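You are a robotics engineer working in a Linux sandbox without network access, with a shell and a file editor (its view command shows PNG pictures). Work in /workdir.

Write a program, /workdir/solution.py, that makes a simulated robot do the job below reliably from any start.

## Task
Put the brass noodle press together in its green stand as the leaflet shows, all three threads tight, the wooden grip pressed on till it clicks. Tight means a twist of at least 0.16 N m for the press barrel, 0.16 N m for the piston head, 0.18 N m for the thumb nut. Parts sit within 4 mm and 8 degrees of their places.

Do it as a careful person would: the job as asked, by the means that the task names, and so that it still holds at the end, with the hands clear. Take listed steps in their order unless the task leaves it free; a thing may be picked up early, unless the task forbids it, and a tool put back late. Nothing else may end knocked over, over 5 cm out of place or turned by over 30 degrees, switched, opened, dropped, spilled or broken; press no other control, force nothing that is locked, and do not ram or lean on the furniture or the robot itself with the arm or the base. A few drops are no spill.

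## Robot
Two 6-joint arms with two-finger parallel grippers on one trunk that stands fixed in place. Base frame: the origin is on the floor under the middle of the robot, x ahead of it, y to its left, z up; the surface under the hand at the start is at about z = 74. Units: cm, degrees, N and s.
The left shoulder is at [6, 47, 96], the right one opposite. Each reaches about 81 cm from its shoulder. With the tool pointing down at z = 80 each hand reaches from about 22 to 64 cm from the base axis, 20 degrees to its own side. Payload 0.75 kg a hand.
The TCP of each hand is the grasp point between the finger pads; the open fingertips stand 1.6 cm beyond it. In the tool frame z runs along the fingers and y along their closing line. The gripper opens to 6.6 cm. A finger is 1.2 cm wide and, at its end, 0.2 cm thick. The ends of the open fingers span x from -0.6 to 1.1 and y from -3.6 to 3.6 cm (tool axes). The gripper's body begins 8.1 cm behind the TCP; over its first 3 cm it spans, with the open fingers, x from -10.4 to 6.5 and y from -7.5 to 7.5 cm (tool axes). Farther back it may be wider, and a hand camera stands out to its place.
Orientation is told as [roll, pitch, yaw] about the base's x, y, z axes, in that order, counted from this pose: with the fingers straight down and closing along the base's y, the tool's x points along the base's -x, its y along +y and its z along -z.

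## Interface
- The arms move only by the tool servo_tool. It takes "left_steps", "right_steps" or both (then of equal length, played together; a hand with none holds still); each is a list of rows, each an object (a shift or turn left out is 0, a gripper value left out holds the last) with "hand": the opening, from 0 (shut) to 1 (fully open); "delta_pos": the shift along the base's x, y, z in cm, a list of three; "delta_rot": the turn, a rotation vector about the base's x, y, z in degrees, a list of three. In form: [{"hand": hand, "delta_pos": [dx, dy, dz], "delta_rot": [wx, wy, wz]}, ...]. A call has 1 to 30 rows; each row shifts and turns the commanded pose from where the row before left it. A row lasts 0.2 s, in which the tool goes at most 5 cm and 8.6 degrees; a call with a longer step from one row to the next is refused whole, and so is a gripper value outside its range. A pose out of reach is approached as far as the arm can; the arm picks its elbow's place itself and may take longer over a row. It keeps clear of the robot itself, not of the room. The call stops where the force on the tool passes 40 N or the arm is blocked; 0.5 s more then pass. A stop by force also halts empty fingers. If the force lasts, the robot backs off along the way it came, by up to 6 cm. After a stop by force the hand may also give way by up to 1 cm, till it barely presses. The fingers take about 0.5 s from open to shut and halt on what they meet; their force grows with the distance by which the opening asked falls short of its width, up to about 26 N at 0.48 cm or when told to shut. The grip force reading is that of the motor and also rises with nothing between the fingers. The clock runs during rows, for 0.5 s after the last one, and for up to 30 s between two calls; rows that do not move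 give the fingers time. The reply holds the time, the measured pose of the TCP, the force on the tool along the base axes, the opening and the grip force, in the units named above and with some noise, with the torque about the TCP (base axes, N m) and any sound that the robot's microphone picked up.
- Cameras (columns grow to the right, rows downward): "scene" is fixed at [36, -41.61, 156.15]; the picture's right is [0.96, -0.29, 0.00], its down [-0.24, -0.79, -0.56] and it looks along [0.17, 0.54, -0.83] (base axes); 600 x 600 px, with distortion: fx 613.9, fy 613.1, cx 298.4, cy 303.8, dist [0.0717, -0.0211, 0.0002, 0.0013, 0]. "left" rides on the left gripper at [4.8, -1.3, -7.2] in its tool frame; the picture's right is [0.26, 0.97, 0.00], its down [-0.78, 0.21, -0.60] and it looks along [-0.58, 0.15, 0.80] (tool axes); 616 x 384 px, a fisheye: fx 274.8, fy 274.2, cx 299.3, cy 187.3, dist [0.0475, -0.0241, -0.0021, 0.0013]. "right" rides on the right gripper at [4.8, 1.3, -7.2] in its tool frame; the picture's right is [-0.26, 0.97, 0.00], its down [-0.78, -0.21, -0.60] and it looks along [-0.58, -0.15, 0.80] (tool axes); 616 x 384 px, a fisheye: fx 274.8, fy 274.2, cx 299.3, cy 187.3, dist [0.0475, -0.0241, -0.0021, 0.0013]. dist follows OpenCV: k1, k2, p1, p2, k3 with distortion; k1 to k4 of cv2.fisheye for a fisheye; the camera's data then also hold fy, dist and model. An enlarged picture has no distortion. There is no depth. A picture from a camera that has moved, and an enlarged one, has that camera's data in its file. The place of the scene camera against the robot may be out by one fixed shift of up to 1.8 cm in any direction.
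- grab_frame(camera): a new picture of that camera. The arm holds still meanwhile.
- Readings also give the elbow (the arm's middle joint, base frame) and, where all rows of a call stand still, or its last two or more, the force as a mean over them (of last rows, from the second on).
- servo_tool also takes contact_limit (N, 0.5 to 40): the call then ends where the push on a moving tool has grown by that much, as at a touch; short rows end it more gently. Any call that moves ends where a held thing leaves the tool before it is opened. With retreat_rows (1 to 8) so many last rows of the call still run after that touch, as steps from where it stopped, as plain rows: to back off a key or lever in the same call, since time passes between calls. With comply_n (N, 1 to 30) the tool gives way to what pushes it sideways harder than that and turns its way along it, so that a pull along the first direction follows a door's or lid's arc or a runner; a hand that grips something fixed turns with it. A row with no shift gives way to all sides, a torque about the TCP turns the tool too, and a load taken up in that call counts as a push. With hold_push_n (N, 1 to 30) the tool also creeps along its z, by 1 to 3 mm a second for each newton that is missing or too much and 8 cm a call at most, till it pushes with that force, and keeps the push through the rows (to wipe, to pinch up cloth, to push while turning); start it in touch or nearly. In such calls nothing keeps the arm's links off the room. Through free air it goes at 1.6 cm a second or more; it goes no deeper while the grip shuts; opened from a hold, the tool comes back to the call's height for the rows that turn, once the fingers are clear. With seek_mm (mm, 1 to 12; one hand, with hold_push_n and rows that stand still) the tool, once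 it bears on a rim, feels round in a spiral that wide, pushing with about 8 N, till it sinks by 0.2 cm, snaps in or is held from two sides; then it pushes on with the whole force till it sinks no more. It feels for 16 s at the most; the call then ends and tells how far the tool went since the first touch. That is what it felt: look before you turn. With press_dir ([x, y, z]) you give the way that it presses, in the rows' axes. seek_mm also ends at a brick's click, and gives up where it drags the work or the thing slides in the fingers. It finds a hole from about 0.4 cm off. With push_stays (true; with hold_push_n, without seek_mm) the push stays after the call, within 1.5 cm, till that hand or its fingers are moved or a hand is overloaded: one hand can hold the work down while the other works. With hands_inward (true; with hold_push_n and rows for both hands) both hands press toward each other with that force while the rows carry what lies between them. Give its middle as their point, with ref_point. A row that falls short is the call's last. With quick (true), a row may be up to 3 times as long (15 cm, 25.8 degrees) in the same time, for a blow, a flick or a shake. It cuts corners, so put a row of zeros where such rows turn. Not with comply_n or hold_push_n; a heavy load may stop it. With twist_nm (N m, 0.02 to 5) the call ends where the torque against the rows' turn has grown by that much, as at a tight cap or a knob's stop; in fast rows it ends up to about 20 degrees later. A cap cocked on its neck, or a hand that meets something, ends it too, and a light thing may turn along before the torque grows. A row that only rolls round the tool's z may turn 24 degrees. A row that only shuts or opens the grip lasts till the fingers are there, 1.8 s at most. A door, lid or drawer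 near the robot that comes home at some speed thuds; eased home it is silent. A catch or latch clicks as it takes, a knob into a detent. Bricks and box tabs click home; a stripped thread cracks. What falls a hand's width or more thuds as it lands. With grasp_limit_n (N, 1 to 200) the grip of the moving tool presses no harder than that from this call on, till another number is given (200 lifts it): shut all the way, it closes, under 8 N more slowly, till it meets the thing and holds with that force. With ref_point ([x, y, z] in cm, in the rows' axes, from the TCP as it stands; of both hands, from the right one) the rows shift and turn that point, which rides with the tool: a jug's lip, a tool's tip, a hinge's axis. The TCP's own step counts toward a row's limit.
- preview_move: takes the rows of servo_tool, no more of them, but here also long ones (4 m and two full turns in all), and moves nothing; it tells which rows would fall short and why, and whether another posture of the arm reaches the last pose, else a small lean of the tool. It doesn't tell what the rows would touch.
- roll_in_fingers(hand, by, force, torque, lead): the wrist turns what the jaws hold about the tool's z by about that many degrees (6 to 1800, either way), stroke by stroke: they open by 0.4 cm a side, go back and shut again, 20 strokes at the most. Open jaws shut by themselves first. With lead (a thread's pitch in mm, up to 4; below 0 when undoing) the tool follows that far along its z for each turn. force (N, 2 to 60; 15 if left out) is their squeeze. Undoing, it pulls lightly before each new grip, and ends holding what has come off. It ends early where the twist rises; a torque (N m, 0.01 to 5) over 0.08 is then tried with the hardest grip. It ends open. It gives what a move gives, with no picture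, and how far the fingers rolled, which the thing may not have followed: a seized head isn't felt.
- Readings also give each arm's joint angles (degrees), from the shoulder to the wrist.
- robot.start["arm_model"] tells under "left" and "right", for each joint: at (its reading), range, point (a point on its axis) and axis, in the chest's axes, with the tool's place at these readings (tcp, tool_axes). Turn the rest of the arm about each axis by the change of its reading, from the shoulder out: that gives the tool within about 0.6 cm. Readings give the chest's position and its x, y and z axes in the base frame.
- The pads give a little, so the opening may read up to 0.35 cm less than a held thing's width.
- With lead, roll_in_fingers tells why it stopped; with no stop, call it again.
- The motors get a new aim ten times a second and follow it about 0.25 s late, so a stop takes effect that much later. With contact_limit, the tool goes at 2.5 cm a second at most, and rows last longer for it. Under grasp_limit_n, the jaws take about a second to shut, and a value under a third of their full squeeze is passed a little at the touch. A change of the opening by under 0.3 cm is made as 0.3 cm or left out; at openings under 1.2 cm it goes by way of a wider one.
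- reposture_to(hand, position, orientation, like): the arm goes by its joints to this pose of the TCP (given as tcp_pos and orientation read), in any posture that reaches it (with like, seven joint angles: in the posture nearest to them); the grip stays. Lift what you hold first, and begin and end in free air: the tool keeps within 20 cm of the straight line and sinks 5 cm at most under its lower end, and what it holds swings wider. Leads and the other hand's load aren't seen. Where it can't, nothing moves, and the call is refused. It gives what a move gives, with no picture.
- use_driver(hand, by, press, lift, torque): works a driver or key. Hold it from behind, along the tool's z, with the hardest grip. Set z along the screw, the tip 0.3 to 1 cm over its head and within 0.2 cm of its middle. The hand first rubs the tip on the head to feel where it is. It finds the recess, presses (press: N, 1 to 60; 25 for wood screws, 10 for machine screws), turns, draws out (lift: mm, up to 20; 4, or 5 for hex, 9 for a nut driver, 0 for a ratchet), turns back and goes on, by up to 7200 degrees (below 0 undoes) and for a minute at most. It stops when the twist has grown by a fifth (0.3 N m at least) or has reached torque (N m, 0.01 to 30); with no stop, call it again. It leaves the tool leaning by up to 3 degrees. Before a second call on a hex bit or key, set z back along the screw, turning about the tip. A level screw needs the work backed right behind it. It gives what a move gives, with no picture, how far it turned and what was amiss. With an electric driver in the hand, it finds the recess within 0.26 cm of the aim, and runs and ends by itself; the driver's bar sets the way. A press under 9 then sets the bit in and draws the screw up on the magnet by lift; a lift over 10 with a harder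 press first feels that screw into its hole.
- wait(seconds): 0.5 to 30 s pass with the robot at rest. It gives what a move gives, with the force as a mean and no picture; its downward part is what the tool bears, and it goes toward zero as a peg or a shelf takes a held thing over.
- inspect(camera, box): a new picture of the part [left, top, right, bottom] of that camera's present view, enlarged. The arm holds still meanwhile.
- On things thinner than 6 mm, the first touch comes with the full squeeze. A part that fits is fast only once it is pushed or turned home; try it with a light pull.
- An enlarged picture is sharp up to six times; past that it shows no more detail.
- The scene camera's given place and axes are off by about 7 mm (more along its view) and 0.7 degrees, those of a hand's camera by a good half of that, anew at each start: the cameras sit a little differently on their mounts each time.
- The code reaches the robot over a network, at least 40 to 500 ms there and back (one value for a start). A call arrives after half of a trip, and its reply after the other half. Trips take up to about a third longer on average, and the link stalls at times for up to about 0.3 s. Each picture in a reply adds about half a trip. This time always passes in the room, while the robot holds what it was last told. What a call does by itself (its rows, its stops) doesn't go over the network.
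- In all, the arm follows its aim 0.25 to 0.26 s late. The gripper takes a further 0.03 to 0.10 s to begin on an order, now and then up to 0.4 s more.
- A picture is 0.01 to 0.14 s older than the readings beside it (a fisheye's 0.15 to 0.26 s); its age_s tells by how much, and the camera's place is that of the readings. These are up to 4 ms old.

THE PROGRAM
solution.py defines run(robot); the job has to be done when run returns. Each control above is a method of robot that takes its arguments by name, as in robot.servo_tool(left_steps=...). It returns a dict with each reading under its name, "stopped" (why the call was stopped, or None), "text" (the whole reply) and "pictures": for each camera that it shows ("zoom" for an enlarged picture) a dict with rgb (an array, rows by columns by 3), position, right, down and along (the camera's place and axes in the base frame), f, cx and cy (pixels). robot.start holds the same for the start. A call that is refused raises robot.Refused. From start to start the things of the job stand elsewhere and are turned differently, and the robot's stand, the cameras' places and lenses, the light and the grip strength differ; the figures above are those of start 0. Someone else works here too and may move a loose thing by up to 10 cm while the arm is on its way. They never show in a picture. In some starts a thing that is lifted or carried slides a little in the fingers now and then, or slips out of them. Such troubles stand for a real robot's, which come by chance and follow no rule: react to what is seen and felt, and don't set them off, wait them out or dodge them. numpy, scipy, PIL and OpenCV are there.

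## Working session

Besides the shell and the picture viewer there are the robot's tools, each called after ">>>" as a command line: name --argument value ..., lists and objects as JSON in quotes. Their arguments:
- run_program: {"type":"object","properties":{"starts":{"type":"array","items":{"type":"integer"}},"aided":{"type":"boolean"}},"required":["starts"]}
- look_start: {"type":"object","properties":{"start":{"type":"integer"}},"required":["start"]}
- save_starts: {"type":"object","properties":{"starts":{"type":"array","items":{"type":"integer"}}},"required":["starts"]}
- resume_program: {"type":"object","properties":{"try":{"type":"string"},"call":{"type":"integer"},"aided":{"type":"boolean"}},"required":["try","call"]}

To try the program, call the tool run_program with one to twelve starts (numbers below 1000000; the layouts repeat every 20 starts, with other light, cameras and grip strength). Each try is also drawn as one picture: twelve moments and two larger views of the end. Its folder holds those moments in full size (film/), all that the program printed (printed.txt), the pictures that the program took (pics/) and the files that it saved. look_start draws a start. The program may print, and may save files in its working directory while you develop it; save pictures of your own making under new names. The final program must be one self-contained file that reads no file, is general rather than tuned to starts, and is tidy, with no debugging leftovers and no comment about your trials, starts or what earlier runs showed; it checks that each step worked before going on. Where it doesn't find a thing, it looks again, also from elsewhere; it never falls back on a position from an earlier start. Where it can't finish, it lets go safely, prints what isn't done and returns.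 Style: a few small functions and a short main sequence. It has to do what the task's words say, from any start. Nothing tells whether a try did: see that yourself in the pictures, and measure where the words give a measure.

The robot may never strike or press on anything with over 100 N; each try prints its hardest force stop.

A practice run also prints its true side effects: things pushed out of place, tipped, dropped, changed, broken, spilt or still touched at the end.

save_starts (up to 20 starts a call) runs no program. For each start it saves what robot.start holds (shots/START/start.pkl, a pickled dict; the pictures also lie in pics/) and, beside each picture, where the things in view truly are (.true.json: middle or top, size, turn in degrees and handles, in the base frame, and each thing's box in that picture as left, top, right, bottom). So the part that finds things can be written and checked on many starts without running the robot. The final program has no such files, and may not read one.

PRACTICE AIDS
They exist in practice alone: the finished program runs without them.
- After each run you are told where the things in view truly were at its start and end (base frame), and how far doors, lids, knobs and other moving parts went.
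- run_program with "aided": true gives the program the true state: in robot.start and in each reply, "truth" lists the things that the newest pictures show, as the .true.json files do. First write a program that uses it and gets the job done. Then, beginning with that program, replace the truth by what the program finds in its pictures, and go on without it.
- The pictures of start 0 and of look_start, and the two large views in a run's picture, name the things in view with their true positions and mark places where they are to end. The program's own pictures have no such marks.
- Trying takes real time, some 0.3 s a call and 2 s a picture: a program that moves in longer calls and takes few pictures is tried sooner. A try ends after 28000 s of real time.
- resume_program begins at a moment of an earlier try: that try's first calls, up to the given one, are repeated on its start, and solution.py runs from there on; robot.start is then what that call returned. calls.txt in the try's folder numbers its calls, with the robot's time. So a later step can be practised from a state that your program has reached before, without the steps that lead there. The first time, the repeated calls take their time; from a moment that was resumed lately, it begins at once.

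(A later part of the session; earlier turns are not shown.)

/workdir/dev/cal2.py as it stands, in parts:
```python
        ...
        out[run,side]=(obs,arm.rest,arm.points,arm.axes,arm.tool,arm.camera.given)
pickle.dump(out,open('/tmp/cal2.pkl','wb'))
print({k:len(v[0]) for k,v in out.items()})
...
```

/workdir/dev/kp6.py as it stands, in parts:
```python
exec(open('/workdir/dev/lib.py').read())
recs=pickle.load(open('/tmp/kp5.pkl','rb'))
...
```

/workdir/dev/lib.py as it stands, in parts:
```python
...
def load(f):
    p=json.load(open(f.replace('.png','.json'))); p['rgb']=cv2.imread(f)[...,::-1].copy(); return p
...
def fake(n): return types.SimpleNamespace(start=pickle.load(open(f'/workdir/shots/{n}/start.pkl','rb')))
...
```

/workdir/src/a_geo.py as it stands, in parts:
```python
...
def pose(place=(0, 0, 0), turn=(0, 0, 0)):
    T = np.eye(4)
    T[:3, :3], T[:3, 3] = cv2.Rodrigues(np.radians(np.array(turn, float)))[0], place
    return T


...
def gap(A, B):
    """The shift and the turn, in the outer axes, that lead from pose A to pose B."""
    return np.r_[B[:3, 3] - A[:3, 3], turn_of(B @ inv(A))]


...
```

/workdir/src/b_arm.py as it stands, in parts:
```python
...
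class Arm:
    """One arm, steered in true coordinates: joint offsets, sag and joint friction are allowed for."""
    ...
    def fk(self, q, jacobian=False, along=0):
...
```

```bash
cd /workdir && cat > dev/cal3.py <<'E'
exec(open('/workdir/dev/lib.py').read())
D=pickle.load(open('/tmp/cal2.pkl','rb')); arm=Arm(fake(0),'left')
def setup(key):
    obs,arm.rest,arm.points,arm.axes,arm.tool,given=D[key]; return obs,given
def errs(obs,given,x,flex):
    E=[]
    for o in obs:
        lv=o['lv']; load=np.r_[0,lv[1,1],lv[2,1],lv[3,2],lv[4,2],lv[5,3]]
        T=arm.fk(o['q']+x[:6]+flex(load,x))@pose(x[6:9],x[9:12])@given@o['seen']
        E.append(gap(T,o['true']))
    return np.array(E)
models={'A':(0,lambda l,x:0),'flex':(6,lambda l,x:l*x[12:18]),'back':(6,lambda l,x:np.tanh(l/0.02)*x[12:18]*0.1)}
for name,(n,flex) in models.items():
    print(name); tot=[]
    for key in D:
        obs,given=setup(key)
        if len(obs)<20: continue
        st=np.array([o['name']=='stand' for o in obs])
        def f(x):
            E=errs(obs,given,x,flex); return np.r_[(E[:,:3]/0.06).ravel(),(E[st,3:]/0.2).ravel(),x/np.r_[np.repeat([2.5,.4,.4],[6,3,3]),np.full(n,3)]]
        x=least_squares(f,np.zeros(12+n),loss='soft_l1',max_nfev=8).x; E=errs(obs,given,x,flex); tot.append(E)
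        print('  ',key[0][9:],key[1][0],len(obs),'rms',np.sqrt((E[:,:3]**2).mean(0)),'rot',np.median(abs(E[st,3:]),0),x[12:], 'mount',x[6:9])
    print('  all',np.sqrt((np.vstack(tot)[:,:3]**2).mean(0)).round(3).tolist())
E
time python3 dev/cal3.py
```

```text
A
   start0 l 26 rms [0.14 0.13 0.09] rot [0.25 0.17 0.17] [] mount [-0.51 -0.22  0.59]
   start14 l 29 rms [0.07 0.06 0.05] rot [0.12 0.13 0.06] [] mount [ 0.15  0.2  -0.06]
   start14 r 36 rms [0.15 0.05 0.07] rot [0.1  0.1  0.06] [] mount [ 0.02 -0.06  0.27]
   start15 l 28 rms [0.14 0.19 0.15] rot [0.18 0.76 0.43] [] mount [-0.5  -0.11  0.06]
   start15 r 37 rms [0.05 0.07 0.06] rot [0.37 0.39 0.53] [] mount [0.31 0.55 0.05]
   start16 l 28 rms [0.07 0.07 0.07] rot [0.12 0.23 0.08] [] mount [-0.43 -0.14  0.84]
   start16 r 42 rms [0.09 0.08 0.12] rot [0.06 0.11 0.04] [] mount [-0.12  0.02  0.26]
   start17 l 25 rms [0.07 0.05 0.06] rot [0.2  0.13 0.15] [] mount [-0.18 -0.04  0.49]
   start17 r 25 rms [0.07 0.05 0.11] rot [0.03 0.23 0.05] [] mount [ 0.85 -0.12 -0.42]
   start2 l 29 rms [0.03 0.03 0.05] rot [0.04 0.05 0.02] [] mount [-0.23 -0.38 -0.13]
   start2 r 36 rms [0.11 0.13 0.11] rot [0.13 0.09 0.24] [] mount [-0.14 -0.2   0.12]
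   start4 l 27 rms [0.19 0.18 0.23] rot [0.72 0.79 1.12] [] mount [ 0.16  0.78 -0.57]
   start7 l 27 rms [0.13 0.07 0.08] rot [0.06 0.13 0.25] [] mount [0.14 0.03 0.32]
   start11 l 22 rms [0.24 0.32 0.24] rot [0.49 0.14 0.66] [] mount [ 0.6  -0.87 -0.02]
   start12 l 33 rms [0.08 0.16 0.15] rot [0.23 0.37 0.27] [] mount [-0.55 -0.23  0.1 ]
   start13 l 26 rms [0.41 0.36 0.39] rot [0.7  1.48 1.09] [] mount [ 1.3  -1.   -0.11]
  all [0.148, 0.149, 0.149]
flex
   start0 l 26 rms [0.05 0.08 0.05] rot [0.15 0.1  0.18] [ 0.    0.18 -0.09  0.08 -0.11  0.  ] mount [-0.4  -0.36  0.91]
   start14 l 29 rms [0.07 0.06 0.04] rot [0.05 0.1  0.06] [ 0.    0.32 -0.03  0.29  0.02  0.  ] mount [ 0.16  0.2  -0.1 ]
   start14 r 36 rms [0.09 0.06 0.07] rot [0.13 0.09 0.06] [ 0.    0.27  0.48 -0.04 -0.55 -0.02] mount [-0.06 -0.    0.33]
   start15 l 28 rms [0.09 0.11 0.09] rot [0.27 0.12 0.03] [ 0.    1.32 -2.32  1.01 -0.65 -0.01] mount [-0.05  0.15  0.09]
   start15 r 37 rms [0.05 0.07 0.06] rot [0.38 0.4  0.55] [-0.    0.02  0.05 -0.02  0.03 -0.  ] mount [0.32 0.56 0.05]
   start16 l 28 rms [0.05 0.06 0.04] rot [0.11 0.11 0.06] [ 0.    0.62 -0.89  0.45  0.53  0.04] mount [-0.43 -0.07  0.68]
   start16 r 42 rms [0.08 0.08 0.11] rot [0.08 0.08 0.04] [-0.   -0.31  0.01 -0.17  0.5  -0.01] mount [-0.11  0.03  0.28]
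   start17 l 25 rms [0.07 0.05 0.08] rot [0.15 0.26 0.15] [ 0.    0.73  0.55  0.37  0.2  -0.01] mount [-0.16  0.01  0.37]
   start17 r 25 rms [0.06 0.05 0.1 ] rot [0.03 0.22 0.09] [ 0.   -0.34  0.83  0.03  0.52 -0.01] mount [ 0.84 -0.11 -0.42]
   start2 l 29 rms [0.04 0.03 0.05] rot [0.06 0.06 0.01] [ 0.    0.08 -0.65  0.04 -0.38  0.01] mount [-0.24 -0.39 -0.13]
   start2 r 36 rms [0.09 0.11 0.1 ] rot [0.15 0.13 0.21] [ 0.    0.81 -1.01 -0.65 -1.09 -0.02] mount [-0.23 -0.14  0.14]
   start4 l 27 rms [0.14 0.12 0.15] rot [0.37 0.53 0.2 ] [-0.   -0.04 -0.15  0.01 -0.01 -0.01] mount [ 0.18  0.62 -0.53]
   start7 l 27 rms [0.11 0.06 0.05] rot [0.08 0.11 0.16] [-0.    0.02  0.09 -0.06  0.05 -0.  ] mount [0.12 0.09 0.32]
   start11 l 22 rms [0.16 0.32 0.21] rot [0.28 0.32 0.22] [-0.   -0.26  0.27 -0.13  0.18  0.01] mount [ 0.52 -0.62 -0.12]
   start12 l 33 rms [0.08 0.16 0.15] rot [0.22 0.37 0.27] [-0.   -0.05 -0.06  0.02 -0.09 -0.  ] mount [-0.55 -0.23  0.1 ]
   start13 l 26 rms [0.39 0.35 0.37] rot [0.72 1.36 1.08] [ 0.   -0.12  0.37 -0.12  0.1   0.  ] mount [ 1.34 -1.02 -0.13]
  all [0.125, 0.136, 0.13]
back
   start0 l 26 rms [0.14 0.13 0.09] rot [0.25 0.17 0.18] [ 0.   -0.03 -0.02  0.03 -0.04  0.  ] mount [-0.51 -0.22  0.59]
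   start14 l 29 rms [0.07 0.06 0.05] rot [0.12 0.13 0.06] [-0.    0.02 -0.    0.23  0.12  0.01] mount [ 0.16  0.2  -0.06]
   start14 r 36 rms [0.09 0.06 0.07] rot [0.14 0.09 0.05] [-0.    0.02 -0.01  0.66  0.31 -0.29] mount [-0.05  0.01  0.31]
   start15 l 28 rms [0.14 0.19 0.15] rot [0.18 0.76 0.43] [ 0.   -0.02 -0.02  0.05 -0.08  0.  ] mount [-0.5  -0.11  0.06]
   start15 r 37 rms [0.05 0.07 0.06] rot [0.37 0.39 0.53] [ 0.   -0.   -0.   -0.03  0.01 -0.  ] mount [0.31 0.56 0.05]
   start16 l 28 rms [0.07 0.07 0.07] rot [0.1  0.22 0.06] [-0.   -0.02  0.07  0.73  0.17  1.29] mount [-0.41 -0.14  0.84]
   start16 r 42 rms [0.09 0.08 0.12] rot [0.06 0.11 0.04] [-0.    0.03 -0.07 -0.4   0.07 -0.05] mount [-0.12  0.02  0.27]
   start17 l 25 rms [0.07 0.05 0.07] rot [0.18 0.12 0.14] [-0.   -0.03  0.09  1.03  0.74 -0.51] mount [-0.15 -0.03  0.48]
   start17 r 25 rms [0.07 0.05 0.11] rot [0.06 0.22 0.05] [ 0.    0.06 -0.02 -0.17 -0.41 -0.11] mount [ 0.84 -0.13 -0.42]
   start2 l 29 rms [0.03 0.03 0.05] rot [0.04 0.07 0.02] [ 0.   -0.04  0.07  0.82  0.29  0.06] mount [-0.21 -0.38 -0.14]
   start2 r 36 rms [0.11 0.13 0.11] rot [0.12 0.09 0.25] [ 0.   -0.11  0.15 -0.13  0.12 -0.04] mount [-0.14 -0.2   0.12]
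   start4 l 27 rms [0.19 0.18 0.24] rot [0.73 0.79 1.14] [ 0.    0.03 -0.03 -0.03 -0.03 -0.02] mount [ 0.16  0.78 -0.57]
   start7 l 27 rms [0.13 0.07 0.07] rot [0.06 0.13 0.25] [ 0.   -0.01  0.02 -0.09  0.05 -0.01] mount [0.13 0.03 0.32]
   start11 l 22 rms [0.19 0.35 0.22] rot [0.39 0.18 0.31] [-0.    0.02  0.05 -0.12  0.14  0.02] mount [ 0.61 -0.86 -0.12]
   start12 l 33 rms [0.08 0.16 0.15] rot [0.24 0.37 0.27] [-0.   -0.01 -0.    0.03 -0.1  -0.  ] mount [-0.55 -0.23  0.1 ]
   start13 l 26 rms [0.4  0.36 0.39] rot [0.69 1.47 1.1 ] [ 0.    0.01  0.09 -0.14  0.12  0.01] mount [ 1.3  -1.   -0.11]
  all [0.14, 0.152, 0.148]
real	0m42.340s
user	0m42.460s
sys	0m0.024s
```

```bash
cd /workdir && cat src/a_geo.py src/b_arm.py
```

```text
"""Puts the noodle press together. Lengths are in cm, angles in degrees, poses are 4 x 4 matrices."""
from dataclasses import dataclass
from itertools import product

import cv2
import numpy as np
from numpy.linalg import inv, norm, solve
from scipy.optimize import least_squares
from scipy.spatial import ConvexHull
from scipy.spatial.transform import Rotation

UP = np.array([0.0, 0.0, 1.0])
DOWNWARD = np.diag([-1.0, 1.0, -1.0])
TABLE = 74.0


class Trouble(Exception):
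    """A step could not be done."""


# ---------------------------------------------------------------- poses

def pose(place=(0, 0, 0), turn=(0, 0, 0)):
    T = np.eye(4)
    T[:3, :3], T[:3, 3] = cv2.Rodrigues(np.radians(np.array(turn, float)))[0], place
    return T


def turn_of(T):
    return Rotation.from_matrix(T[:3, :3]).as_rotvec(degrees=True)


def gap(A, B):
    """The shift and the turn, in the outer axes, that lead from pose A to pose B."""
    return np.r_[B[:3, 3] - A[:3, 3], turn_of(B @ inv(A))]


def moved(T, step):
    return pose(T[:3, 3] + step[:3], step[3:]) @ pose(-T[:3, 3]) @ T


def raised(T, dz):
    return pose(UP * dz) @ T


def apply(T, points):
    return np.asarray(points) @ T[:3, :3].T + T[:3, 3]


def unit(v):
    return v / np.maximum(norm(v, axis=-1, keepdims=True), 1e-9)


def wrap(angle, period=360):
    return (angle + period / 2) % period - period / 2


def bearing(v):
    return np.degrees(np.arctan2(v[1], v[0]))


def tilt_of(T):
    return np.degrees(np.arccos(np.clip(T[2, 2], -1, 1)))


def leaning(point, lean, heading, back=0.0):
    """A hand pose whose fingers lean from plumb towards heading, with the TCP short of point by back."""
    return pose(point, UP * heading) @ pose(turn=(0, 180 - lean, 0)) @ pose((0, 0, -back))


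# ---------------------------------------------------------------- the arms

class Arm:
    """One arm, steered in true coordinates: joint offsets, sag and joint friction are allowed for."""

    JOINTS = [0, 1, 3, 4, 5, 6]
    PLAY = np.array([0.2, 0.8, 0.5, 0.15, 0.2, 0.15])  # how far friction lets a joint trail its aim

    def __init__(self, robot, side):
        self.robot, self.side, self.sign = robot, side, 1 if side == "left" else -1
        model, chest = robot.start["arm_model"][side], np.array(robot.start["chest position"])
        self.rest = np.array(model["at"])[self.JOINTS]
        self.points = np.array(model["point"])[self.JOINTS] + chest
        self.axes = unit(np.array(model["axis"])[self.JOINTS])
        self.tool = pose(model["tcp"] + chest, turn_of(np.array(model["tool_axes"]).T))
        self.offset = np.zeros(6)                       # true joint angles minus their readings
        self.sag = np.zeros(6)                          # aims minus readings, friction aside
        self.take(robot.start)
        self.aim = self.q
        self.camera = Camera(robot, side, self)

    def __getitem__(self, reading):
        return np.array(self.reply[f"{self.side}_{reading}"])

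    def take(self, reply):
        self.reply = reply
        T = pose(self["tcp_pos"])
        T[:3, :3] = Rotation.from_euler("xyz", self["orientation"], degrees=True).as_matrix() @ DOWNWARD
        self.q = self.ik(T, self["joint angles"][self.JOINTS])

    @property
    def pose(self):
        return self.fk(self.q + self.offset)

    def fk(self, q, jacobian=False, along=0):
        T, axes, points = np.eye(4), [], []
        for axis, point, angle in zip(self.axes, self.points, q - self.rest):
            axes.append(T[:3, :3] @ axis)
            points.append(apply(T, point))
            turn = pose(point, axis * angle)
            turn[:3, 3] = apply(turn, -point)
            T = T @ turn
        T = T @ self.tool @ pose((0, 0, along))
        return (T, np.c_[np.radians(np.cross(axes, T[:3, 3] - points)), axes].T) if jacobian else T

    def ik(self, T, q):
        """The joint angles near q for pose T; if it is out of reach, they come with a straight elbow."""
        q = np.array(q, float)
        for _ in range(25):
            now, J = self.fk(q, True)
            miss = gap(now, T)
            if norm(miss) < 1e-3:
                return q
            step = solve(J.T @ J + 1e-4 * np.eye(6), J.T @ miss)
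            q += step / max(1, np.abs(step).max() / 20)
            q[2] = max(q[2], 10)
        return q * (1, 1, 0, 1, 1, 1)

    def reach(self, T, q):
        """The joint readings near q for a true pose, which is drawn in towards the shoulder if it lies too far out."""
        inward = unit(self.points[1] - T[:3, 3]) * (1, 1, 0)
        for pull in np.arange(0, 15, 0.5):
            found = self.ik(pose(inward * pull) @ T, q + self.offset) - self.offset
            if found[1] < 69 and found[2] > 23:
                return found
        raise Trouble(f"the {self.side} arm cannot reach {T[:3, 3].round()}")

    def facing(self, point):
        return bearing(point - self.points[1])

    def ease(self, T):
        """How many degrees a pose leaves to the nearest joint limit, a straight elbow or a straight wrist."""
        q = self.ik(T, [self.facing(apply(T, (0, 0, -20))) * self.axes[0, 2], 30, 80, 0, 45, 0])
        q = wrap(q if wrap(q[4]) > 0 else q * [1, 1, 1, 1, -1, 1] + [0, 0, 0, 180, 0, 180])
        return min(69 - q[1], q[2] - 23, 125 - abs(q[3]), q[4] - 10, 120 - q[4], 165 - abs(q[5]))

    def send(self, aims, hand=None, **options):
        """Plays rows through the given joint aims and lets the arm come to rest; tells whether all of them ran."""
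        poses, rows = [self.fk(q) for q in (self.aim, *aims, aims[-1], aims[-1])], []
        for step in map(gap, poses, poses[1:]):
            count = int(max(norm(step[:3]) / 4.8, norm(step[3:]) / 8.4)) + 1
            row = {"delta_pos": (step[:3] / count).tolist(), "delta_rot": (step[3:] / count).tolist()}
            rows += [row if hand is None else {**row, "hand": hand}] * count
        for first in range(0, len(rows), 30):
            self.take(self.robot.servo_tool(**{f"{self.side}_steps": rows[first:first + 30]}, **options))
            if self.reply["stopped"] or "out of reach" in self.reply["text"]:
                self.aim = self.q + self.sag
                return False
        self.aim = aims[-1]
        return True

    def follow(self, path, **options):
        """Goes through true poses, leading each joint by its friction."""
        q, aims, lead = self.q, [], self.aim - self.q - self.sag
        for A, B in zip((self.pose, *path), path):
            way = gap(A, B)
            count = int(max(norm(way[:3]) / 2.5, norm(way[3:]) / 6.5)) + 1
            for i in range(count):
                step = self.reach(moved(A, way * (i + 1) / count), q) - q
                q, lead = q + step, np.clip(lead + 4 * step, -self.PLAY, self.PLAY)
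                aims.append(q + self.sag + lead)
        return self.send(aims, **options)

    def go(self, *path):
        """A move through free air, which also shows how far the joints sag."""
        if not self.follow(path):
            raise Trouble(f"the {self.side} arm was stopped: {self.reply['stopped'] or 'out of reach'}")
        self.sag = np.clip(self.sag, self.aim - self.q - self.PLAY, self.aim - self.q + self.PLAY)

    def shift(self, *shifts):
        """Aims at each of these shifts from the present aim in turn, without any turn of the hand."""
        aims = [self.ik(pose(shift) @ self.fk(self.aim), self.aim) for shift in shifts]
        if not all(q[2] for q in aims):
            raise Trouble(f"the {self.side} arm is at the end of its reach")
        if not self.send(aims):
            raise Trouble(f"the {self.side} arm was stopped: {self.reply['stopped'] or 'out of reach'}")

    def miss(self, T, point):
        """What is missing for a point that rides with the hand to be where pose T puts it."""
        return point - apply(self.pose @ inv(T), point)

    def settle(self, T, point, within):
        """Brings the hand to T. Each correction swings out and comes down anew, so that friction always acts alike."""
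        if norm(gap(self.pose, T)[:3]) > 1 or norm(gap(self.pose, T)[3:]) > 1.5:
            self.go(raised(T, 1))
        for _ in range(7):
            miss = self.miss(T, point)
            if norm(miss[:2]) < within and abs(miss[2]) < 0.25:
                return
            wrist = self.fk(self.q, True, -20)[1][:3, :3]
            aside, out = wrist[:, 0] * 0.8, wrist @ (np.sign(solve(wrist, UP)) * (0, 3, 2.5))
            self.shift(*[miss + (out + aside) * k for k in (0.5, 1, 1)],
                       *[miss + out * k for k in (0.8, 0.6, 0.4, 0.25, 0.12, 0.05, 0)])

    def lower(self, T, point):
        """Sinks straight down to T in short steps, or till something holds the hand up; returns what is left."""
        lost, start = 0.0, self.miss(T, point)
        miss = start
        while miss[2] < -0.07 and lost < 0.5 + 1.5 * (miss[2] - start[2] < 0.3):
            steer = 0.5 * (norm(miss[:2]) > 0.08 and lost < 0.15)
            step = np.r_[miss[:2] * steer, np.clip(0.6 * miss[2], -0.7, -0.15)]
            self.shift(step / 2, step)
            before, miss = miss[2], self.miss(T, point)
            lost = 0 if miss[2] - before > -0.6 * step[2] else lost + before - step[2] - miss[2]
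        if lost > 0.3:
            self.shift(UP * lost)
        return -miss[2]

    def grip(self, width):
        self.send([self.aim], hand=width / 6.6)
        return float(self["opening"])
```

```bash
cd /workdir && cat src/c_shapes.py src/d_see.py
```

```text
# ---------------------------------------------------------------- shapes

SPACING = 0.12


def line(a, b):
    """Points along a straight edge, each followed by the edge's direction."""
    count = int(norm(b - a) / SPACING + 0.5)
    return np.c_[a + np.outer((np.arange(count) + 0.5) / max(count, 1), b - a), np.tile(unit(b - a), (count, 1))]


class Lathe:
    """A turned body: an outline of (radius, height) pairs swept round an upright axis that stands at x."""

    def __init__(self, *outline, x=0.0, slot=0.0):
        self.outline, self.foot, self.slot = np.array(outline, float), np.array([x, 0, 0]), slot
        self.sides = np.roll(self.outline, -1, 0) - self.outline

    def edges(self, eye):
        eye, found = eye - self.foot, []
        for (r, z), side, last in zip(self.outline, self.sides, np.roll(self.sides, 1, 0)):
            angles = np.linspace(0, 2 * np.pi, int(2 * np.pi * r / SPACING), endpoint=False)
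            out = np.c_[np.cos(angles), np.sin(angles), 0 * angles]
            before, after = (dz * (out @ eye - r) > dr * (eye[2] - z) for dr, dz in (last, side))
            shows = (before != after) | (before & (unit(side) @ unit(last) < 0.5))
            found.append(np.c_[r * out + z * UP, -out[:, 1], out[:, 0], out[:, 2]][shows])
            cosine = (r + side[0] / side[1] * (eye[2] - z)) / norm(eye[:2]) if side[1] > 0 else 1
            for sign in (1, -1) if abs(cosine) < 1 else ():
                angle = np.arctan2(eye[1], eye[0]) + sign * np.arccos(cosine)
                plane = np.array([[np.cos(angle), np.sin(angle), 0], UP])
                found.append(line((r, z) @ plane, ((r, z) + side) @ plane))
        found = np.vstack(found)
        return found[np.abs(found[:, 1]) >= self.slot] + np.r_[self.foot, 0, 0, 0]

    def hides(self, eye, points):
        (x, y, z), (dx, dy, dz) = (points - self.foot).T, unit(eye - points).T
        (radius, base), (widening, rise) = self.outline.T[..., None], self.sides.T[..., None]
        rise = np.where(rise == 0, 1e-4, rise)
        r, dr = radius + widening / rise * (z - base), widening / rise * dz
        a, b, c = dx * dx + dy * dy - dr * dr, x * dx + y * dy - r * dr, x * x + y * y - r * r
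        with np.errstate(all="ignore"):
            hits = (np.sqrt(b * b - a * c) * [[[1]], [[-1]]] - b) / a
            return ((hits > 0.05) & (np.abs((z + hits * dz - base) / rise - 0.5) <= 0.5)).any((0, 1))


class Block:
    """A convex body round the given corners, grown by a rounded skin. Edges under shade are lost in its shadow."""

    def __init__(self, corners, skin=0.0, shade=-np.inf):
        self.hull, self.skin, self.shade = ConvexHull(list(corners)), skin, shade

    def edges(self, eye):
        hull, found = self.hull, [np.zeros((0, 6))]
        facing = hull.equations @ np.r_[eye, 1] > 0
        for face, corner in zip(*np.nonzero(facing[:, None] & ~facing[hull.neighbors])):
            a, b = hull.points[np.delete(hull.simplices[face], corner)]
            out = unit(np.cross(b - a, eye - a))
            out *= self.skin * np.sign(out @ (a - hull.points.mean(0)))
            found.append(line(a + out, b + out))
        found = np.vstack(found)
        return found[found[:, 2] > self.shade]

    def hides(self, eye, points):
        normals, offsets = self.hull.equations[:, :3], self.hull.equations[:, 3] - 0.6 * self.skin
        slope = unit(eye - points) @ normals.T + 1e-9
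        crossing = -(points @ normals.T + offsets) / slope
        return np.where(slope > 0, crossing, np.inf).min(1) > np.where(slope < 0, crossing, 0).max(1)

    def distance(self, points):
        return (points @ self.hull.equations[:, :3].T + self.hull.equations[:, 3]).max(1) - self.skin


def bar(xs, ys, zs, skin=0.0, shade=-np.inf):
    return Block(product(*[(low + skin, high - skin) for low, high in (xs, ys, zs)]), skin, shade)


def gripper(opening):
    """The fingers, the rail behind them, the camera and the housing opposite it, in the tool's axes."""
    sections = [((-0.45, 0.65), (0, 0.2), 1.6), ((-2.4, 2.1), (0.5, 2.4), -3.5), ((-3, 3), (0.7, 2.9), -6)]
    fingers = [Block(((x, side * (opening / 2 + y), z) for xs, ys, z in sections for x, y in product(xs, ys)), 0.1)
               for side in (1, -1)]
    return fingers + [bar((-2.9, 2.9), (-7.5, 7.5), (-20, -6.8)), bar((3, 6.6), (-2.6, 2.6), (-8.8, -6.4), 1),
                      bar((-10.4, 0), (-3, 3), (-14, -8.1))]


SHAPES = {
    "stand": [Lathe((3.08, 1.4), (3.69, 1.4), (3.69, 2.11), (3.08, 2.11), slot=0.8),
              bar((-6.98, 6.98), (-5.48, 5.48), (0.18, 1.4), 0.38, 0.7)],
    "barrel": [Lathe((2.36, 0), (2.48, 0), (2.48, 8.47), (2.36, 8.47))],
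    "head": [Lathe((0, 0), (2.05, 0), (2.05, 0.61), (0.6, 0.61), (0.6, 1.62), (2.89, 1.62), (2.89, 2.84), (1.09, 2.99),
                   (0.95, 4.2), (0.6, 4.2), (0.6, 9.38), (1.2, 9.8), (1.2, 10.1), (0.5, 10.1), (0.5, 11.33),
                   (0.3, 11.63), (0.3, 12.73), (0.19, 12.9), (0, 12.9))],
    "ring": [Lathe((2, 0), (2.88, 0), (2.88, 1.5), (2.62, 1.5), (2.62, 0.23), (2, 0.23)),
             bar((2.7, 3.97), (-0.43, 0.43), (0, 1.2), 0.08), bar((-3.97, -2.7), (-0.43, 0.43), (0, 1.2), 0.08)],
    "disc": [Lathe((0, 0), (2.4, 0), (2.4, 0.21), (0, 0.21))],
    "crank": [Lathe((0.53, 0), (1.13, 0), (1.13, 1.5), (0.53, 1.5)),
              bar((0.8, 6), (-0.6, 0.6), (0, 0.8), 0.1), bar((-6, -0.8), (-0.6, 0.6), (0, 0.8), 0.1),
              Lathe((0, 0.8), (0.4, 0.8), (0.4, 3.37), (0.28, 3.7), (0, 3.7), x=5.2),
              Lathe((0, 0.8), (0.58, 0.8), (0.77, 1.07), (0.8, 1.46), (0.5, 1.92), (0, 2), x=-5.2)],
    "grip": [Lathe((0, 0), (1.02, 0), (1.056, 2.99), (1.244, 3.58), (1.05, 4.19), (0, 4.4))],
    "nut": [Lathe((0, 0), (1.275, 0), (1.275, 1.2), (0.89, 1.6), (0.29, 1.77), (0, 1.78))],
    "washer": [Lathe((0.353, 0), (1.082, 0), (1.082, 0.3), (0.353, 0.3))],
    "block": [bar((-1.7, 1.7), (-0.4, 0.4), (0, 0.8), 0.05)],
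}


class Thing:
    """A shape at a pose that is known to within doubt, a covariance of shifts and turns in its own axes."""

    def __init__(self, name, T, *spread):
        self.name, self.solids, self.hand = name, SHAPES[name], None
        self.pose, self.doubt = T, np.zeros((6, 6))
        self.loosen(*spread)

    @property
    def pose(self):
        return self.hand.pose @ self.local if self.hand else self.local

    @pose.setter
    def pose(self, T):
        self.local = inv(self.hand.pose) @ T if self.hand else T

    @property
    def spread(self):
        return np.sqrt(self.doubt.diagonal()[:3].max())

    def ride(self, hand):
        self.origin = self.pose
        self.hand, self.pose = hand, self.origin

    def loosen(self, across, up, tilt, yaw=0.01):
        self.doubt = self.doubt + np.diag(np.square([across, across, up, tilt, tilt, yaw]))

    def outline(self, first=0):
        """Points all round the thing's solids from the given one on, in the base frame."""
        eyes = np.array([(90, 40, 70), (-90, -40, 70), (-40, 90, 70), (0.1, 0, 90)])
        edges = [solid.edges(eye)[::3] for solid in self.solids[first:] for eye in eyes]
        return apply(self.pose, np.vstack([np.zeros((0, 6)), *edges])[:, :3])


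# ---------------------------------------------------------------- seeing

def camera_pose(picture):
    return pose(picture["position"], turn_of(np.array([picture[axis] for axis in ("right", "down", "along")]).T))


def sample(image, pixels):
    pixels = np.float32(pixels)
    return cv2.remap(image, pixels[..., 0], pixels[..., 1], cv2.INTER_LINEAR)


class View:
    """An enlarged picture with its camera's true pose. Screens are (solid, pose) pairs that may hide things."""

    def __init__(self, picture, T, screens=()):
        self.pose, self.screens = T, list(screens)
        self.focal, self.centre = picture["f"], np.array([picture["cx"], picture["cy"]])
        self.image = cv2.GaussianBlur(np.float32(picture["rgb"]), (0, 0), 0.9)

    def pixels(self, points):
        seen = apply(inv(self.pose), points)
        return seen[..., :2] / np.maximum(seen[..., 2:], 0.1) * self.focal + self.centre

    def scale(self, T):
        """Pixels per cm at a pose."""
        return self.focal / max(apply(inv(self.pose), T[:3, 3])[2], 1)

    def inside(self, pixels, margin=3):
        return ((pixels > margin) & (pixels < np.array(self.image.shape[1::-1]) - margin - 1)).all(-1)

    def edges(self, solids, T, screens=()):
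        """The edge points of solids at pose T that nothing hides, in their own axes, and their normals in the picture."""
        eye = self.pose[:3, 3]
        found = np.vstack([solid.edges(apply(inv(T), eye)) for solid in solids])
        for solid, S in [(solid, T) for solid in solids] + list(screens):
            found = found[~solid.hides(apply(inv(S), eye), apply(inv(S) @ T, found[:, :3]))]
        along = self.pixels(apply(T, found[:, :3] + 0.01 * found[:, 3:])) - self.pixels(apply(T, found[:, :3]))
        return found[:, :3], unit(along[:, ::-1] * [1, -1])

    def grain(self, T, size=0.06):
        """For each pixel, how clearly an edge runs through it, as a vector at twice its angle; for things near T."""
        blur = max(1.2, size * self.scale(T))
        image = cv2.GaussianBlur(np.log(self.image + 25), (0, 0), blur)
        gx, gy = (cv2.Sobel(image, -1, *order) * blur / 8 for order in ((1, 0), (0, 1)))
        return np.dstack([(gx * gx - gy * gy).sum(2), (2 * gx * gy).sum(2)]) / ((gx * gx + gy * gy).sum(2) + 0.04 ** 2)[..., None]

    def agreement(self, grain, points, normals):
        """How well edge points (..., n, 3) agree with the picture: 1 at best, about 0 by chance."""
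        wanted = np.c_[normals[:, 0] ** 2 - normals[:, 1] ** 2, 2 * normals.prod(1)]
        found = sample(grain, self.pixels(points).reshape(-1, len(normals), 2))
        return found.reshape(len(found), -1) @ wanted.ravel() / (len(normals) + 3)

    def agrees(self, grain, solids, T):
        points, normals = self.edges(solids, T, self.screens)
        return self.agreement(grain, apply(T, points), normals)[0] if len(points) else 0.0

    def crossings(self, pixels, normals, reach):
        """Offsets and strengths of the picture's edges along the normals through the given pixels."""
        steps = np.arange(-reach - 2, reach + 3)
        rays = pixels[:, None] + steps[:, None] * normals[:, None]
        profile = np.mean([sample(self.image, rays + side * normals[:, None, ::-1] * [1, -1]) for side in (-2, 0, 2)], 0)
        slope = norm(profile[:, 2:] - profile[:, :-2], axis=2)
        left, middle, right = slope[:, :-2], slope[:, 1:-1], slope[:, 2:]
        peak = (middle > left) & (middle >= right) & self.inside(rays[:, 2:-2])
        contrast = (middle / (norm(profile[:, 2:-2], axis=2) + 40)) ** 2
        offsets = steps[2:-2] + peak * (left - right) / np.minimum(2 * (left + right) - 4 * middle, -1e-6)
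        return offsets, peak * contrast / (contrast + 0.08 ** 2)


def search(view, grain, thing, solids):
    """The likely shift of a thing that brings its solids into best agreement with the picture: (agreement, pose)."""
    T = thing.pose
    points, normals = view.edges(solids, T, view.screens)
    if len(points) < 20:
        return 0.0, T
    every = len(points) // 100 + 1
    doubt = T[:3, :3] @ thing.doubt[:3, :3] @ T[:3, :3].T
    sideways = np.linalg.svd([T[:3, 3] - view.pose[:3, 3]])[2][1:]
    spread = sideways @ doubt @ sideways.T
    reach = 3 * np.sqrt(np.diag(spread))
    step = max(2 / view.scale(T), 0.04, reach.max() / 35)
    grid = np.array(list(product(*[step * np.arange(-n, n + 1) for n in (reach // step)])))
    odds = (grid @ inv(spread) * grid).sum(1)
    shifts = grid[odds < 9] @ inv(spread) @ sideways @ doubt
    scores = view.agreement(grain, apply(T, points[::every]) + shifts[:, None], normals[::every])
    best = np.argmax(scores - 0.004 * odds[odds < 9])
    return scores[best], pose(shifts[best]) @ T


def refine(view, thing, T):
    """Draws a thing from pose T onto the picture's edges, weighed against what was known: (pose, doubt, match)."""
    scale, prior = view.scale(T), inv(thing.doubt)
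    finest = np.hypot(0.9, 0.012 * scale)
    nudges = [pose(step[:3], step[3:]) for step in np.eye(6) * 1e-3]
    for blur in np.geomspace(2 * finest + (0.06 + 0.2 * thing.spread) * scale, finest, 8):
        points, normals = view.edges(thing.solids, T, view.screens)
        pixels = view.pixels(apply(T, points))
        points, normals, pixels = (a[view.inside(pixels)] for a in (points, normals, pixels))
        if len(points) < 20:
            return T, thing.doubt, 0.0
        J = np.array([((view.pixels(apply(T @ N, points)) - pixels) * normals).sum(1) for N in nudges]).T * 1e3
        offsets, strengths = view.crossings(pixels, normals, int(3 * blur + 1))
        known, step = gap(np.eye(4), inv(T) @ thing.pose), np.zeros(6)
        for _ in range(5):
            shares = strengths * np.exp(-0.5 * ((offsets - (J @ step)[:, None]) / blur) ** 2)
            weights = 0.25 / blur ** 2 / (shares.sum(1) + 0.15)
            information = prior + J.T * weights * shares.sum(1) @ J
            step = solve(information, prior @ known + J.T * weights @ (shares * offsets).sum(1))
        T = T @ pose(step[:3], step[3:])
    return T, inv(information), shares.max(1).sum() / (len(points) + 10)
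```

```bash
cd /workdir && cat src/e_bench.py
```

```text
class Camera:
    """A camera, fixed or on an arm, with its true mount as far as that is known."""

    def __init__(self, robot, name, arm=None):
        self.robot, self.name, self.arm, self.lens = robot, name, arm, robot.start["pictures"][name]
        self.given = (inv(arm.pose) if arm else np.eye(4)) @ camera_pose(self.lens)
        self.mount = self.given

    @property
    def pose(self):
        return self.arm.pose @ self.mount if self.arm else self.mount

    def box(self, points, margin):
        """A square part of the picture that shows the points with a margin in cm, as far as they are in view."""
        seen, size = apply(inv(self.pose), points), np.array(self.lens["rgb"].shape[1::-1])
        angles = np.arctan2(norm(seen[:, :2], axis=1), seen[:, 2])[:, None]
        radii = angles if self.lens["model"] == "fisheye" else np.tan(np.minimum(angles, 1.4))
        pixels = unit(seen[:, :2]) * radii * self.lens["f"] * (1 + 0.05 * angles ** 2) + (self.lens["cx"], self.lens["cy"])
        margin = margin * self.lens["f"] / norm(seen.mean(0))
        low, high = np.clip(pixels.min(0) - margin, 0, size), np.clip(pixels.max(0) + margin, 0, size)
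        half = np.clip((high - low).max(), 80, size.min()) / 2
        middle = np.clip((low + high) / 2, half, size - half)
        return np.round([*(middle - half), *(middle + half)]).astype(int).tolist()

    def view(self, box):
        picture = self.robot.inspect(camera=self.name, box=box)["pictures"]["zoom"]
        if not self.arm:
            return View(picture, self.pose)
        self.arm.q = self.arm.ik(camera_pose(picture) @ inv(self.given), self.arm.q)
        return View(picture, self.pose, [(finger, self.arm.pose) for finger in gripper(self.arm["opening"])[:2]])


# ---------------------------------------------------------------- finding things

class Bench:
    """The two arms, the fixed camera and all that is known of the things."""

    def __init__(self, robot):
        self.arms, self.scene = [Arm(robot, "left"), Arm(robot, "right")], Camera(robot, "scene")
        self.things, self.spots = {}, None

    def __getitem__(self, name):
        return self.things[name]

    def others(self, name):
        return [thing for thing in self.things.values() if thing.name != name]

    def ceiling(self):
        """The height of the tallest thing that stands on the bench, or may stand there."""
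        tops = [thing.outline()[:, 2].max() for thing in self.things.values() if not thing.hand]
        return max([*tops, TABLE + 14])

    def look(self, camera, name, *slack):
        """Looks for a thing where it is thought to be, with some slack, then with more; tells whether it is there."""
        thing, fits = self[name], []
        for share in (1, 2.5):
            thing.loosen(*np.multiply(slack, share))
            view = camera.view(camera.box(thing.outline(), 0.6 + 3 * thing.spread))
            view.screens += [(solid, other.pose) for other in self.others(name) for solid in other.solids]
            _, T = search(view, view.grain(thing.pose, 0.04 + 0.12 * thing.spread), thing, thing.solids)
            T, doubt, match = refine(view, thing, T)
            fits.append((match / share ** 0.1, T, doubt))
            if match > 0.36:
                break
        match, T, doubt = max(fits, key=lambda fit: fit[0])
        if match > 0.25:
            thing.pose, thing.doubt = T, doubt
        return match > 0.25


def best_turn(view, grain, solids, T):
    turns = [T @ pose(turn=UP * yaw) for yaw in range(0, 360 if len(solids) > 1 else 1, 3)]
    return max(turns, key=lambda S: view.agrees(grain, solids, S))


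def find(name, sights):
    """The best fit for a shape at any turn, among sights of (view, its grain, places in it); None if none is good."""
    solids, fits = SHAPES[name], []
    guesses = [(*search(view, grain, Thing(name, pose(spot), 1.5, 0.1, 0.1), solids[:1]), view, grain)
               for view, grain, spots in sights for spot in spots]
    for _, T, view, grain in sorted(guesses, key=lambda guess: -guess[0])[:8]:
        thing = Thing(name, best_turn(view, grain, solids, T), 1, 0.6, 0.2, 3 if len(solids) > 1 else 0.01)
        thing.pose, thing.doubt, _ = refine(view, thing, thing.pose)
        fits.append((view.agrees(grain, solids, thing.pose), thing))
    agreement, thing = max(fits, key=lambda fit: fit[0])
    return thing if agreement > 0.45 else None


def overhead(camera):
    """The table as seen by a camera, redrawn from above at 1 cm a pixel: (places, shares of red, green and blue)."""
    places = np.dstack(np.meshgrid(np.arange(20.0, 85), np.arange(-60.0, 61), TABLE + 1.5))
    view = camera.view(camera.box(places.reshape(-1, 3), 0))
    colours = sample(view.image, view.pixels(places))
    return places, colours / (colours.sum(2, keepdims=True) + 10)


def largest_patch(mask):
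    mask = cv2.morphologyEx(np.uint8(mask), cv2.MORPH_OPEN, np.ones((4, 4)))
    count, labels = cv2.connectedComponents(mask)
    return (labels == max(range(1, count), key=lambda label: (labels == label).sum(), default=-1))


def find_stand(bench, camera):
    """Finds the green stand, and the places on and round the wooden board where the parts may be."""
    places, shares = overhead(camera)
    red, green, blue = np.moveaxis(shares, 2, 0)
    felt, wood = largest_patch(green - red > 0.05), largest_patch(red - blue > 0.13)
    if not felt.any() or not wood.any():
        return False
    middle = places[felt].mean(0) - UP
    view = camera.view(camera.box(middle + np.vstack([np.eye(3), -np.eye(3)]), 13))
    stand = find("stand", [(view, view.grain(pose(middle)), [middle])])
    if stand:
        stand.pose = stand.pose @ pose(turn=UP * 180 * (stand.pose[1, 0] > 0))
        board = cv2.fillConvexPoly(np.zeros(wood.shape), cv2.convexHull(cv2.findNonZero(np.uint8(wood))), 1)
        bench.things["stand"], bench.spots = stand, places[::6, ::6][cv2.dilate(board, np.ones((9, 9)))[::6, ::6] > 0]
    return bool(stand)


def lookout(bench, arm, point, lean=10, swing=0, rise=0):
    """An easy hand pose, clear above all things and leaning at least so far, from which the camera sees point."""
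    for lean in range(lean, 50, 4):
        T = leaning(point, lean, arm.facing(point) + swing) @ pose(-arm.camera.given[:3, 3])
        ray = T[:3, :3] @ (-0.22, 0, 1)
        T = pose(ray * (bench.ceiling() + 4 + rise - T[2, 3]) / ray[2]) @ T
        if arm.ease(T) > 18:
            break
    return T


def travel(bench, arm, T):
    """Takes a hand to pose T by way of a height at which it and its load clear all things."""
    hanging = [arm.pose[2, 3] - thing.pose[2, 3] for thing in bench.things.values() if thing.hand is arm]
    height = bench.ceiling() + 1.5 + max([2, *hanging])
    arm.go(*[raised(S, max(height - S[2, 3], 0)) for S in (arm.pose, T)], T)


def park(bench, arm):
    T = leaning((25, 32 * arm.sign, 97), 5, -40 * arm.sign)
    if norm(gap(arm.pose, T)[:3]) > 4:
        travel(bench, arm, T)


def take_turn(bench, arm):
    park(bench, bench.arms[arm is bench.arms[0]])
    return arm


def overlook(bench, point, rise=0):
    """Brings the nearer hand to where it looks down on point as steeply as it can; returns that arm."""
    arm = take_turn(bench, min(bench.arms, key=lambda arm: norm(point - arm.points[1])))
    travel(bench, arm, lookout(bench, arm, point, rise=rise))
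    return arm


def sights(bench, by_hand):
    """Pictures of the board, piece by piece, from the fixed camera or from the hands."""
    for strip in np.array_split(bench.spots[np.argsort(bench.spots[:, 1])], 4):
        for spots in np.array_split(strip[np.argsort(strip[:, 0])], 2):
            spots, camera = np.c_[spots[:, :2], np.full(len(spots), bench["stand"].pose[2, 3])], bench.scene
            if by_hand:
                camera = overlook(bench, spots.mean(0), 6).camera
            view = camera.view(camera.box(np.vstack([spots, spots + 8 * UP]), 6))
            yield view, view.grain(pose(spots.mean(0))), spots


def blank(view, grain, thing):
    """Wipes a known thing off a picture's grain, so that it is not taken for another."""
    for solid in thing.solids:
        edges = solid.edges(apply(inv(thing.pose), view.pose[:3, 3]))[:, :3]
        hull = cv2.convexHull(np.int32(view.pixels(apply(thing.pose, edges))))
        cv2.drawContours(grain, [hull], 0, (0, 0), cv2.FILLED)
        cv2.drawContours(grain, [hull], 0, (0, 0), int(0.3 * view.scale(thing.pose)) + 1)


def survey(bench, names, by_hand=False):
    """Looks over the whole board for the named parts, the plainest first."""
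    for arm in () if by_hand else bench.arms:
        park(bench, arm)
    seen = list(sights(bench, by_hand))
    for name in [name for name in SHAPES if name in names]:
        for (view, grain, _), thing in product(seen, bench.others(name)):
            blank(view, grain, thing)
        if thing := find(name, seen):
            bench.things[name] = thing


def seek_stand(bench):
    """Looks for the stand with the fixed camera, then from above with each hand."""
    for arm in bench.arms:
        park(bench, arm)
    if find_stand(bench, bench.scene):
        return
    for arm in bench.arms:
        if find_stand(bench, overlook(bench, np.array([50, 8 * arm.sign, TABLE]), 20).camera):
            return
    raise Trouble("the stand is not to be seen")


# ---------------------------------------------------------------- calibration

def calibrate(bench):
    """Finds the arms' joint offsets, the cameras' mounts and the stand's pose from views of the stand."""
    stand, shots, x = bench["stand"], [], np.zeros(28)
    rough = pose(stand.pose[:3, 3], UP * bearing(stand.pose[:, 0]))
    likely = np.r_[np.tile(np.repeat([2.5, 0.4, 0.4], [6, 3, 3]), 2), 1.2, 1.2, 1, 1.5]

    def misfit(x):
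        for arm, own in zip(bench.arms, x[:24].reshape(2, 12)):
            arm.offset, arm.camera.mount = own[:6], pose(own[6:9], own[9:]) @ arm.camera.given
        stand.pose = rough @ pose(x[24:27], UP * x[27])
        errors = [gap(arm.fk(q + arm.offset) @ arm.camera.mount @ seen, stand.pose) for arm, q, seen in shots]
        return np.r_[np.ravel(errors / np.repeat([0.04, 0.15], 3)), x / likely]

    for arm in bench.arms:
        slack, count = (1.5, 1.5, 3, 3), len(shots)
        take_turn(bench, arm)
        for lean, swing, rise in [(18, 0, 12), (18, 0, 0), (22, 45, 0), (42, 50, 0), (40, 0, 10), (42, -50, 0), (22, -45, 0)]:
            travel(bench, arm, lookout(bench, arm, stand.pose[:3, 3], lean, swing, rise))
            if bench.look(arm.camera, "stand", *slack):
                shots.append((arm, arm.q, inv(arm.camera.pose) @ stand.pose))
                x = least_squares(misfit, x, x_scale=likely, ftol=1e-2, method="lm").x
                misfit(x)
                slack = (0.8, 0.8, 2, 2)
        if len(shots) < count + 5:
            raise Trouble(f"the {arm.side} camera does not see the stand")
    bench.scene.mount = pose(stand.pose[:3, 3] - rough[:3, 3]) @ bench.scene.mount
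```

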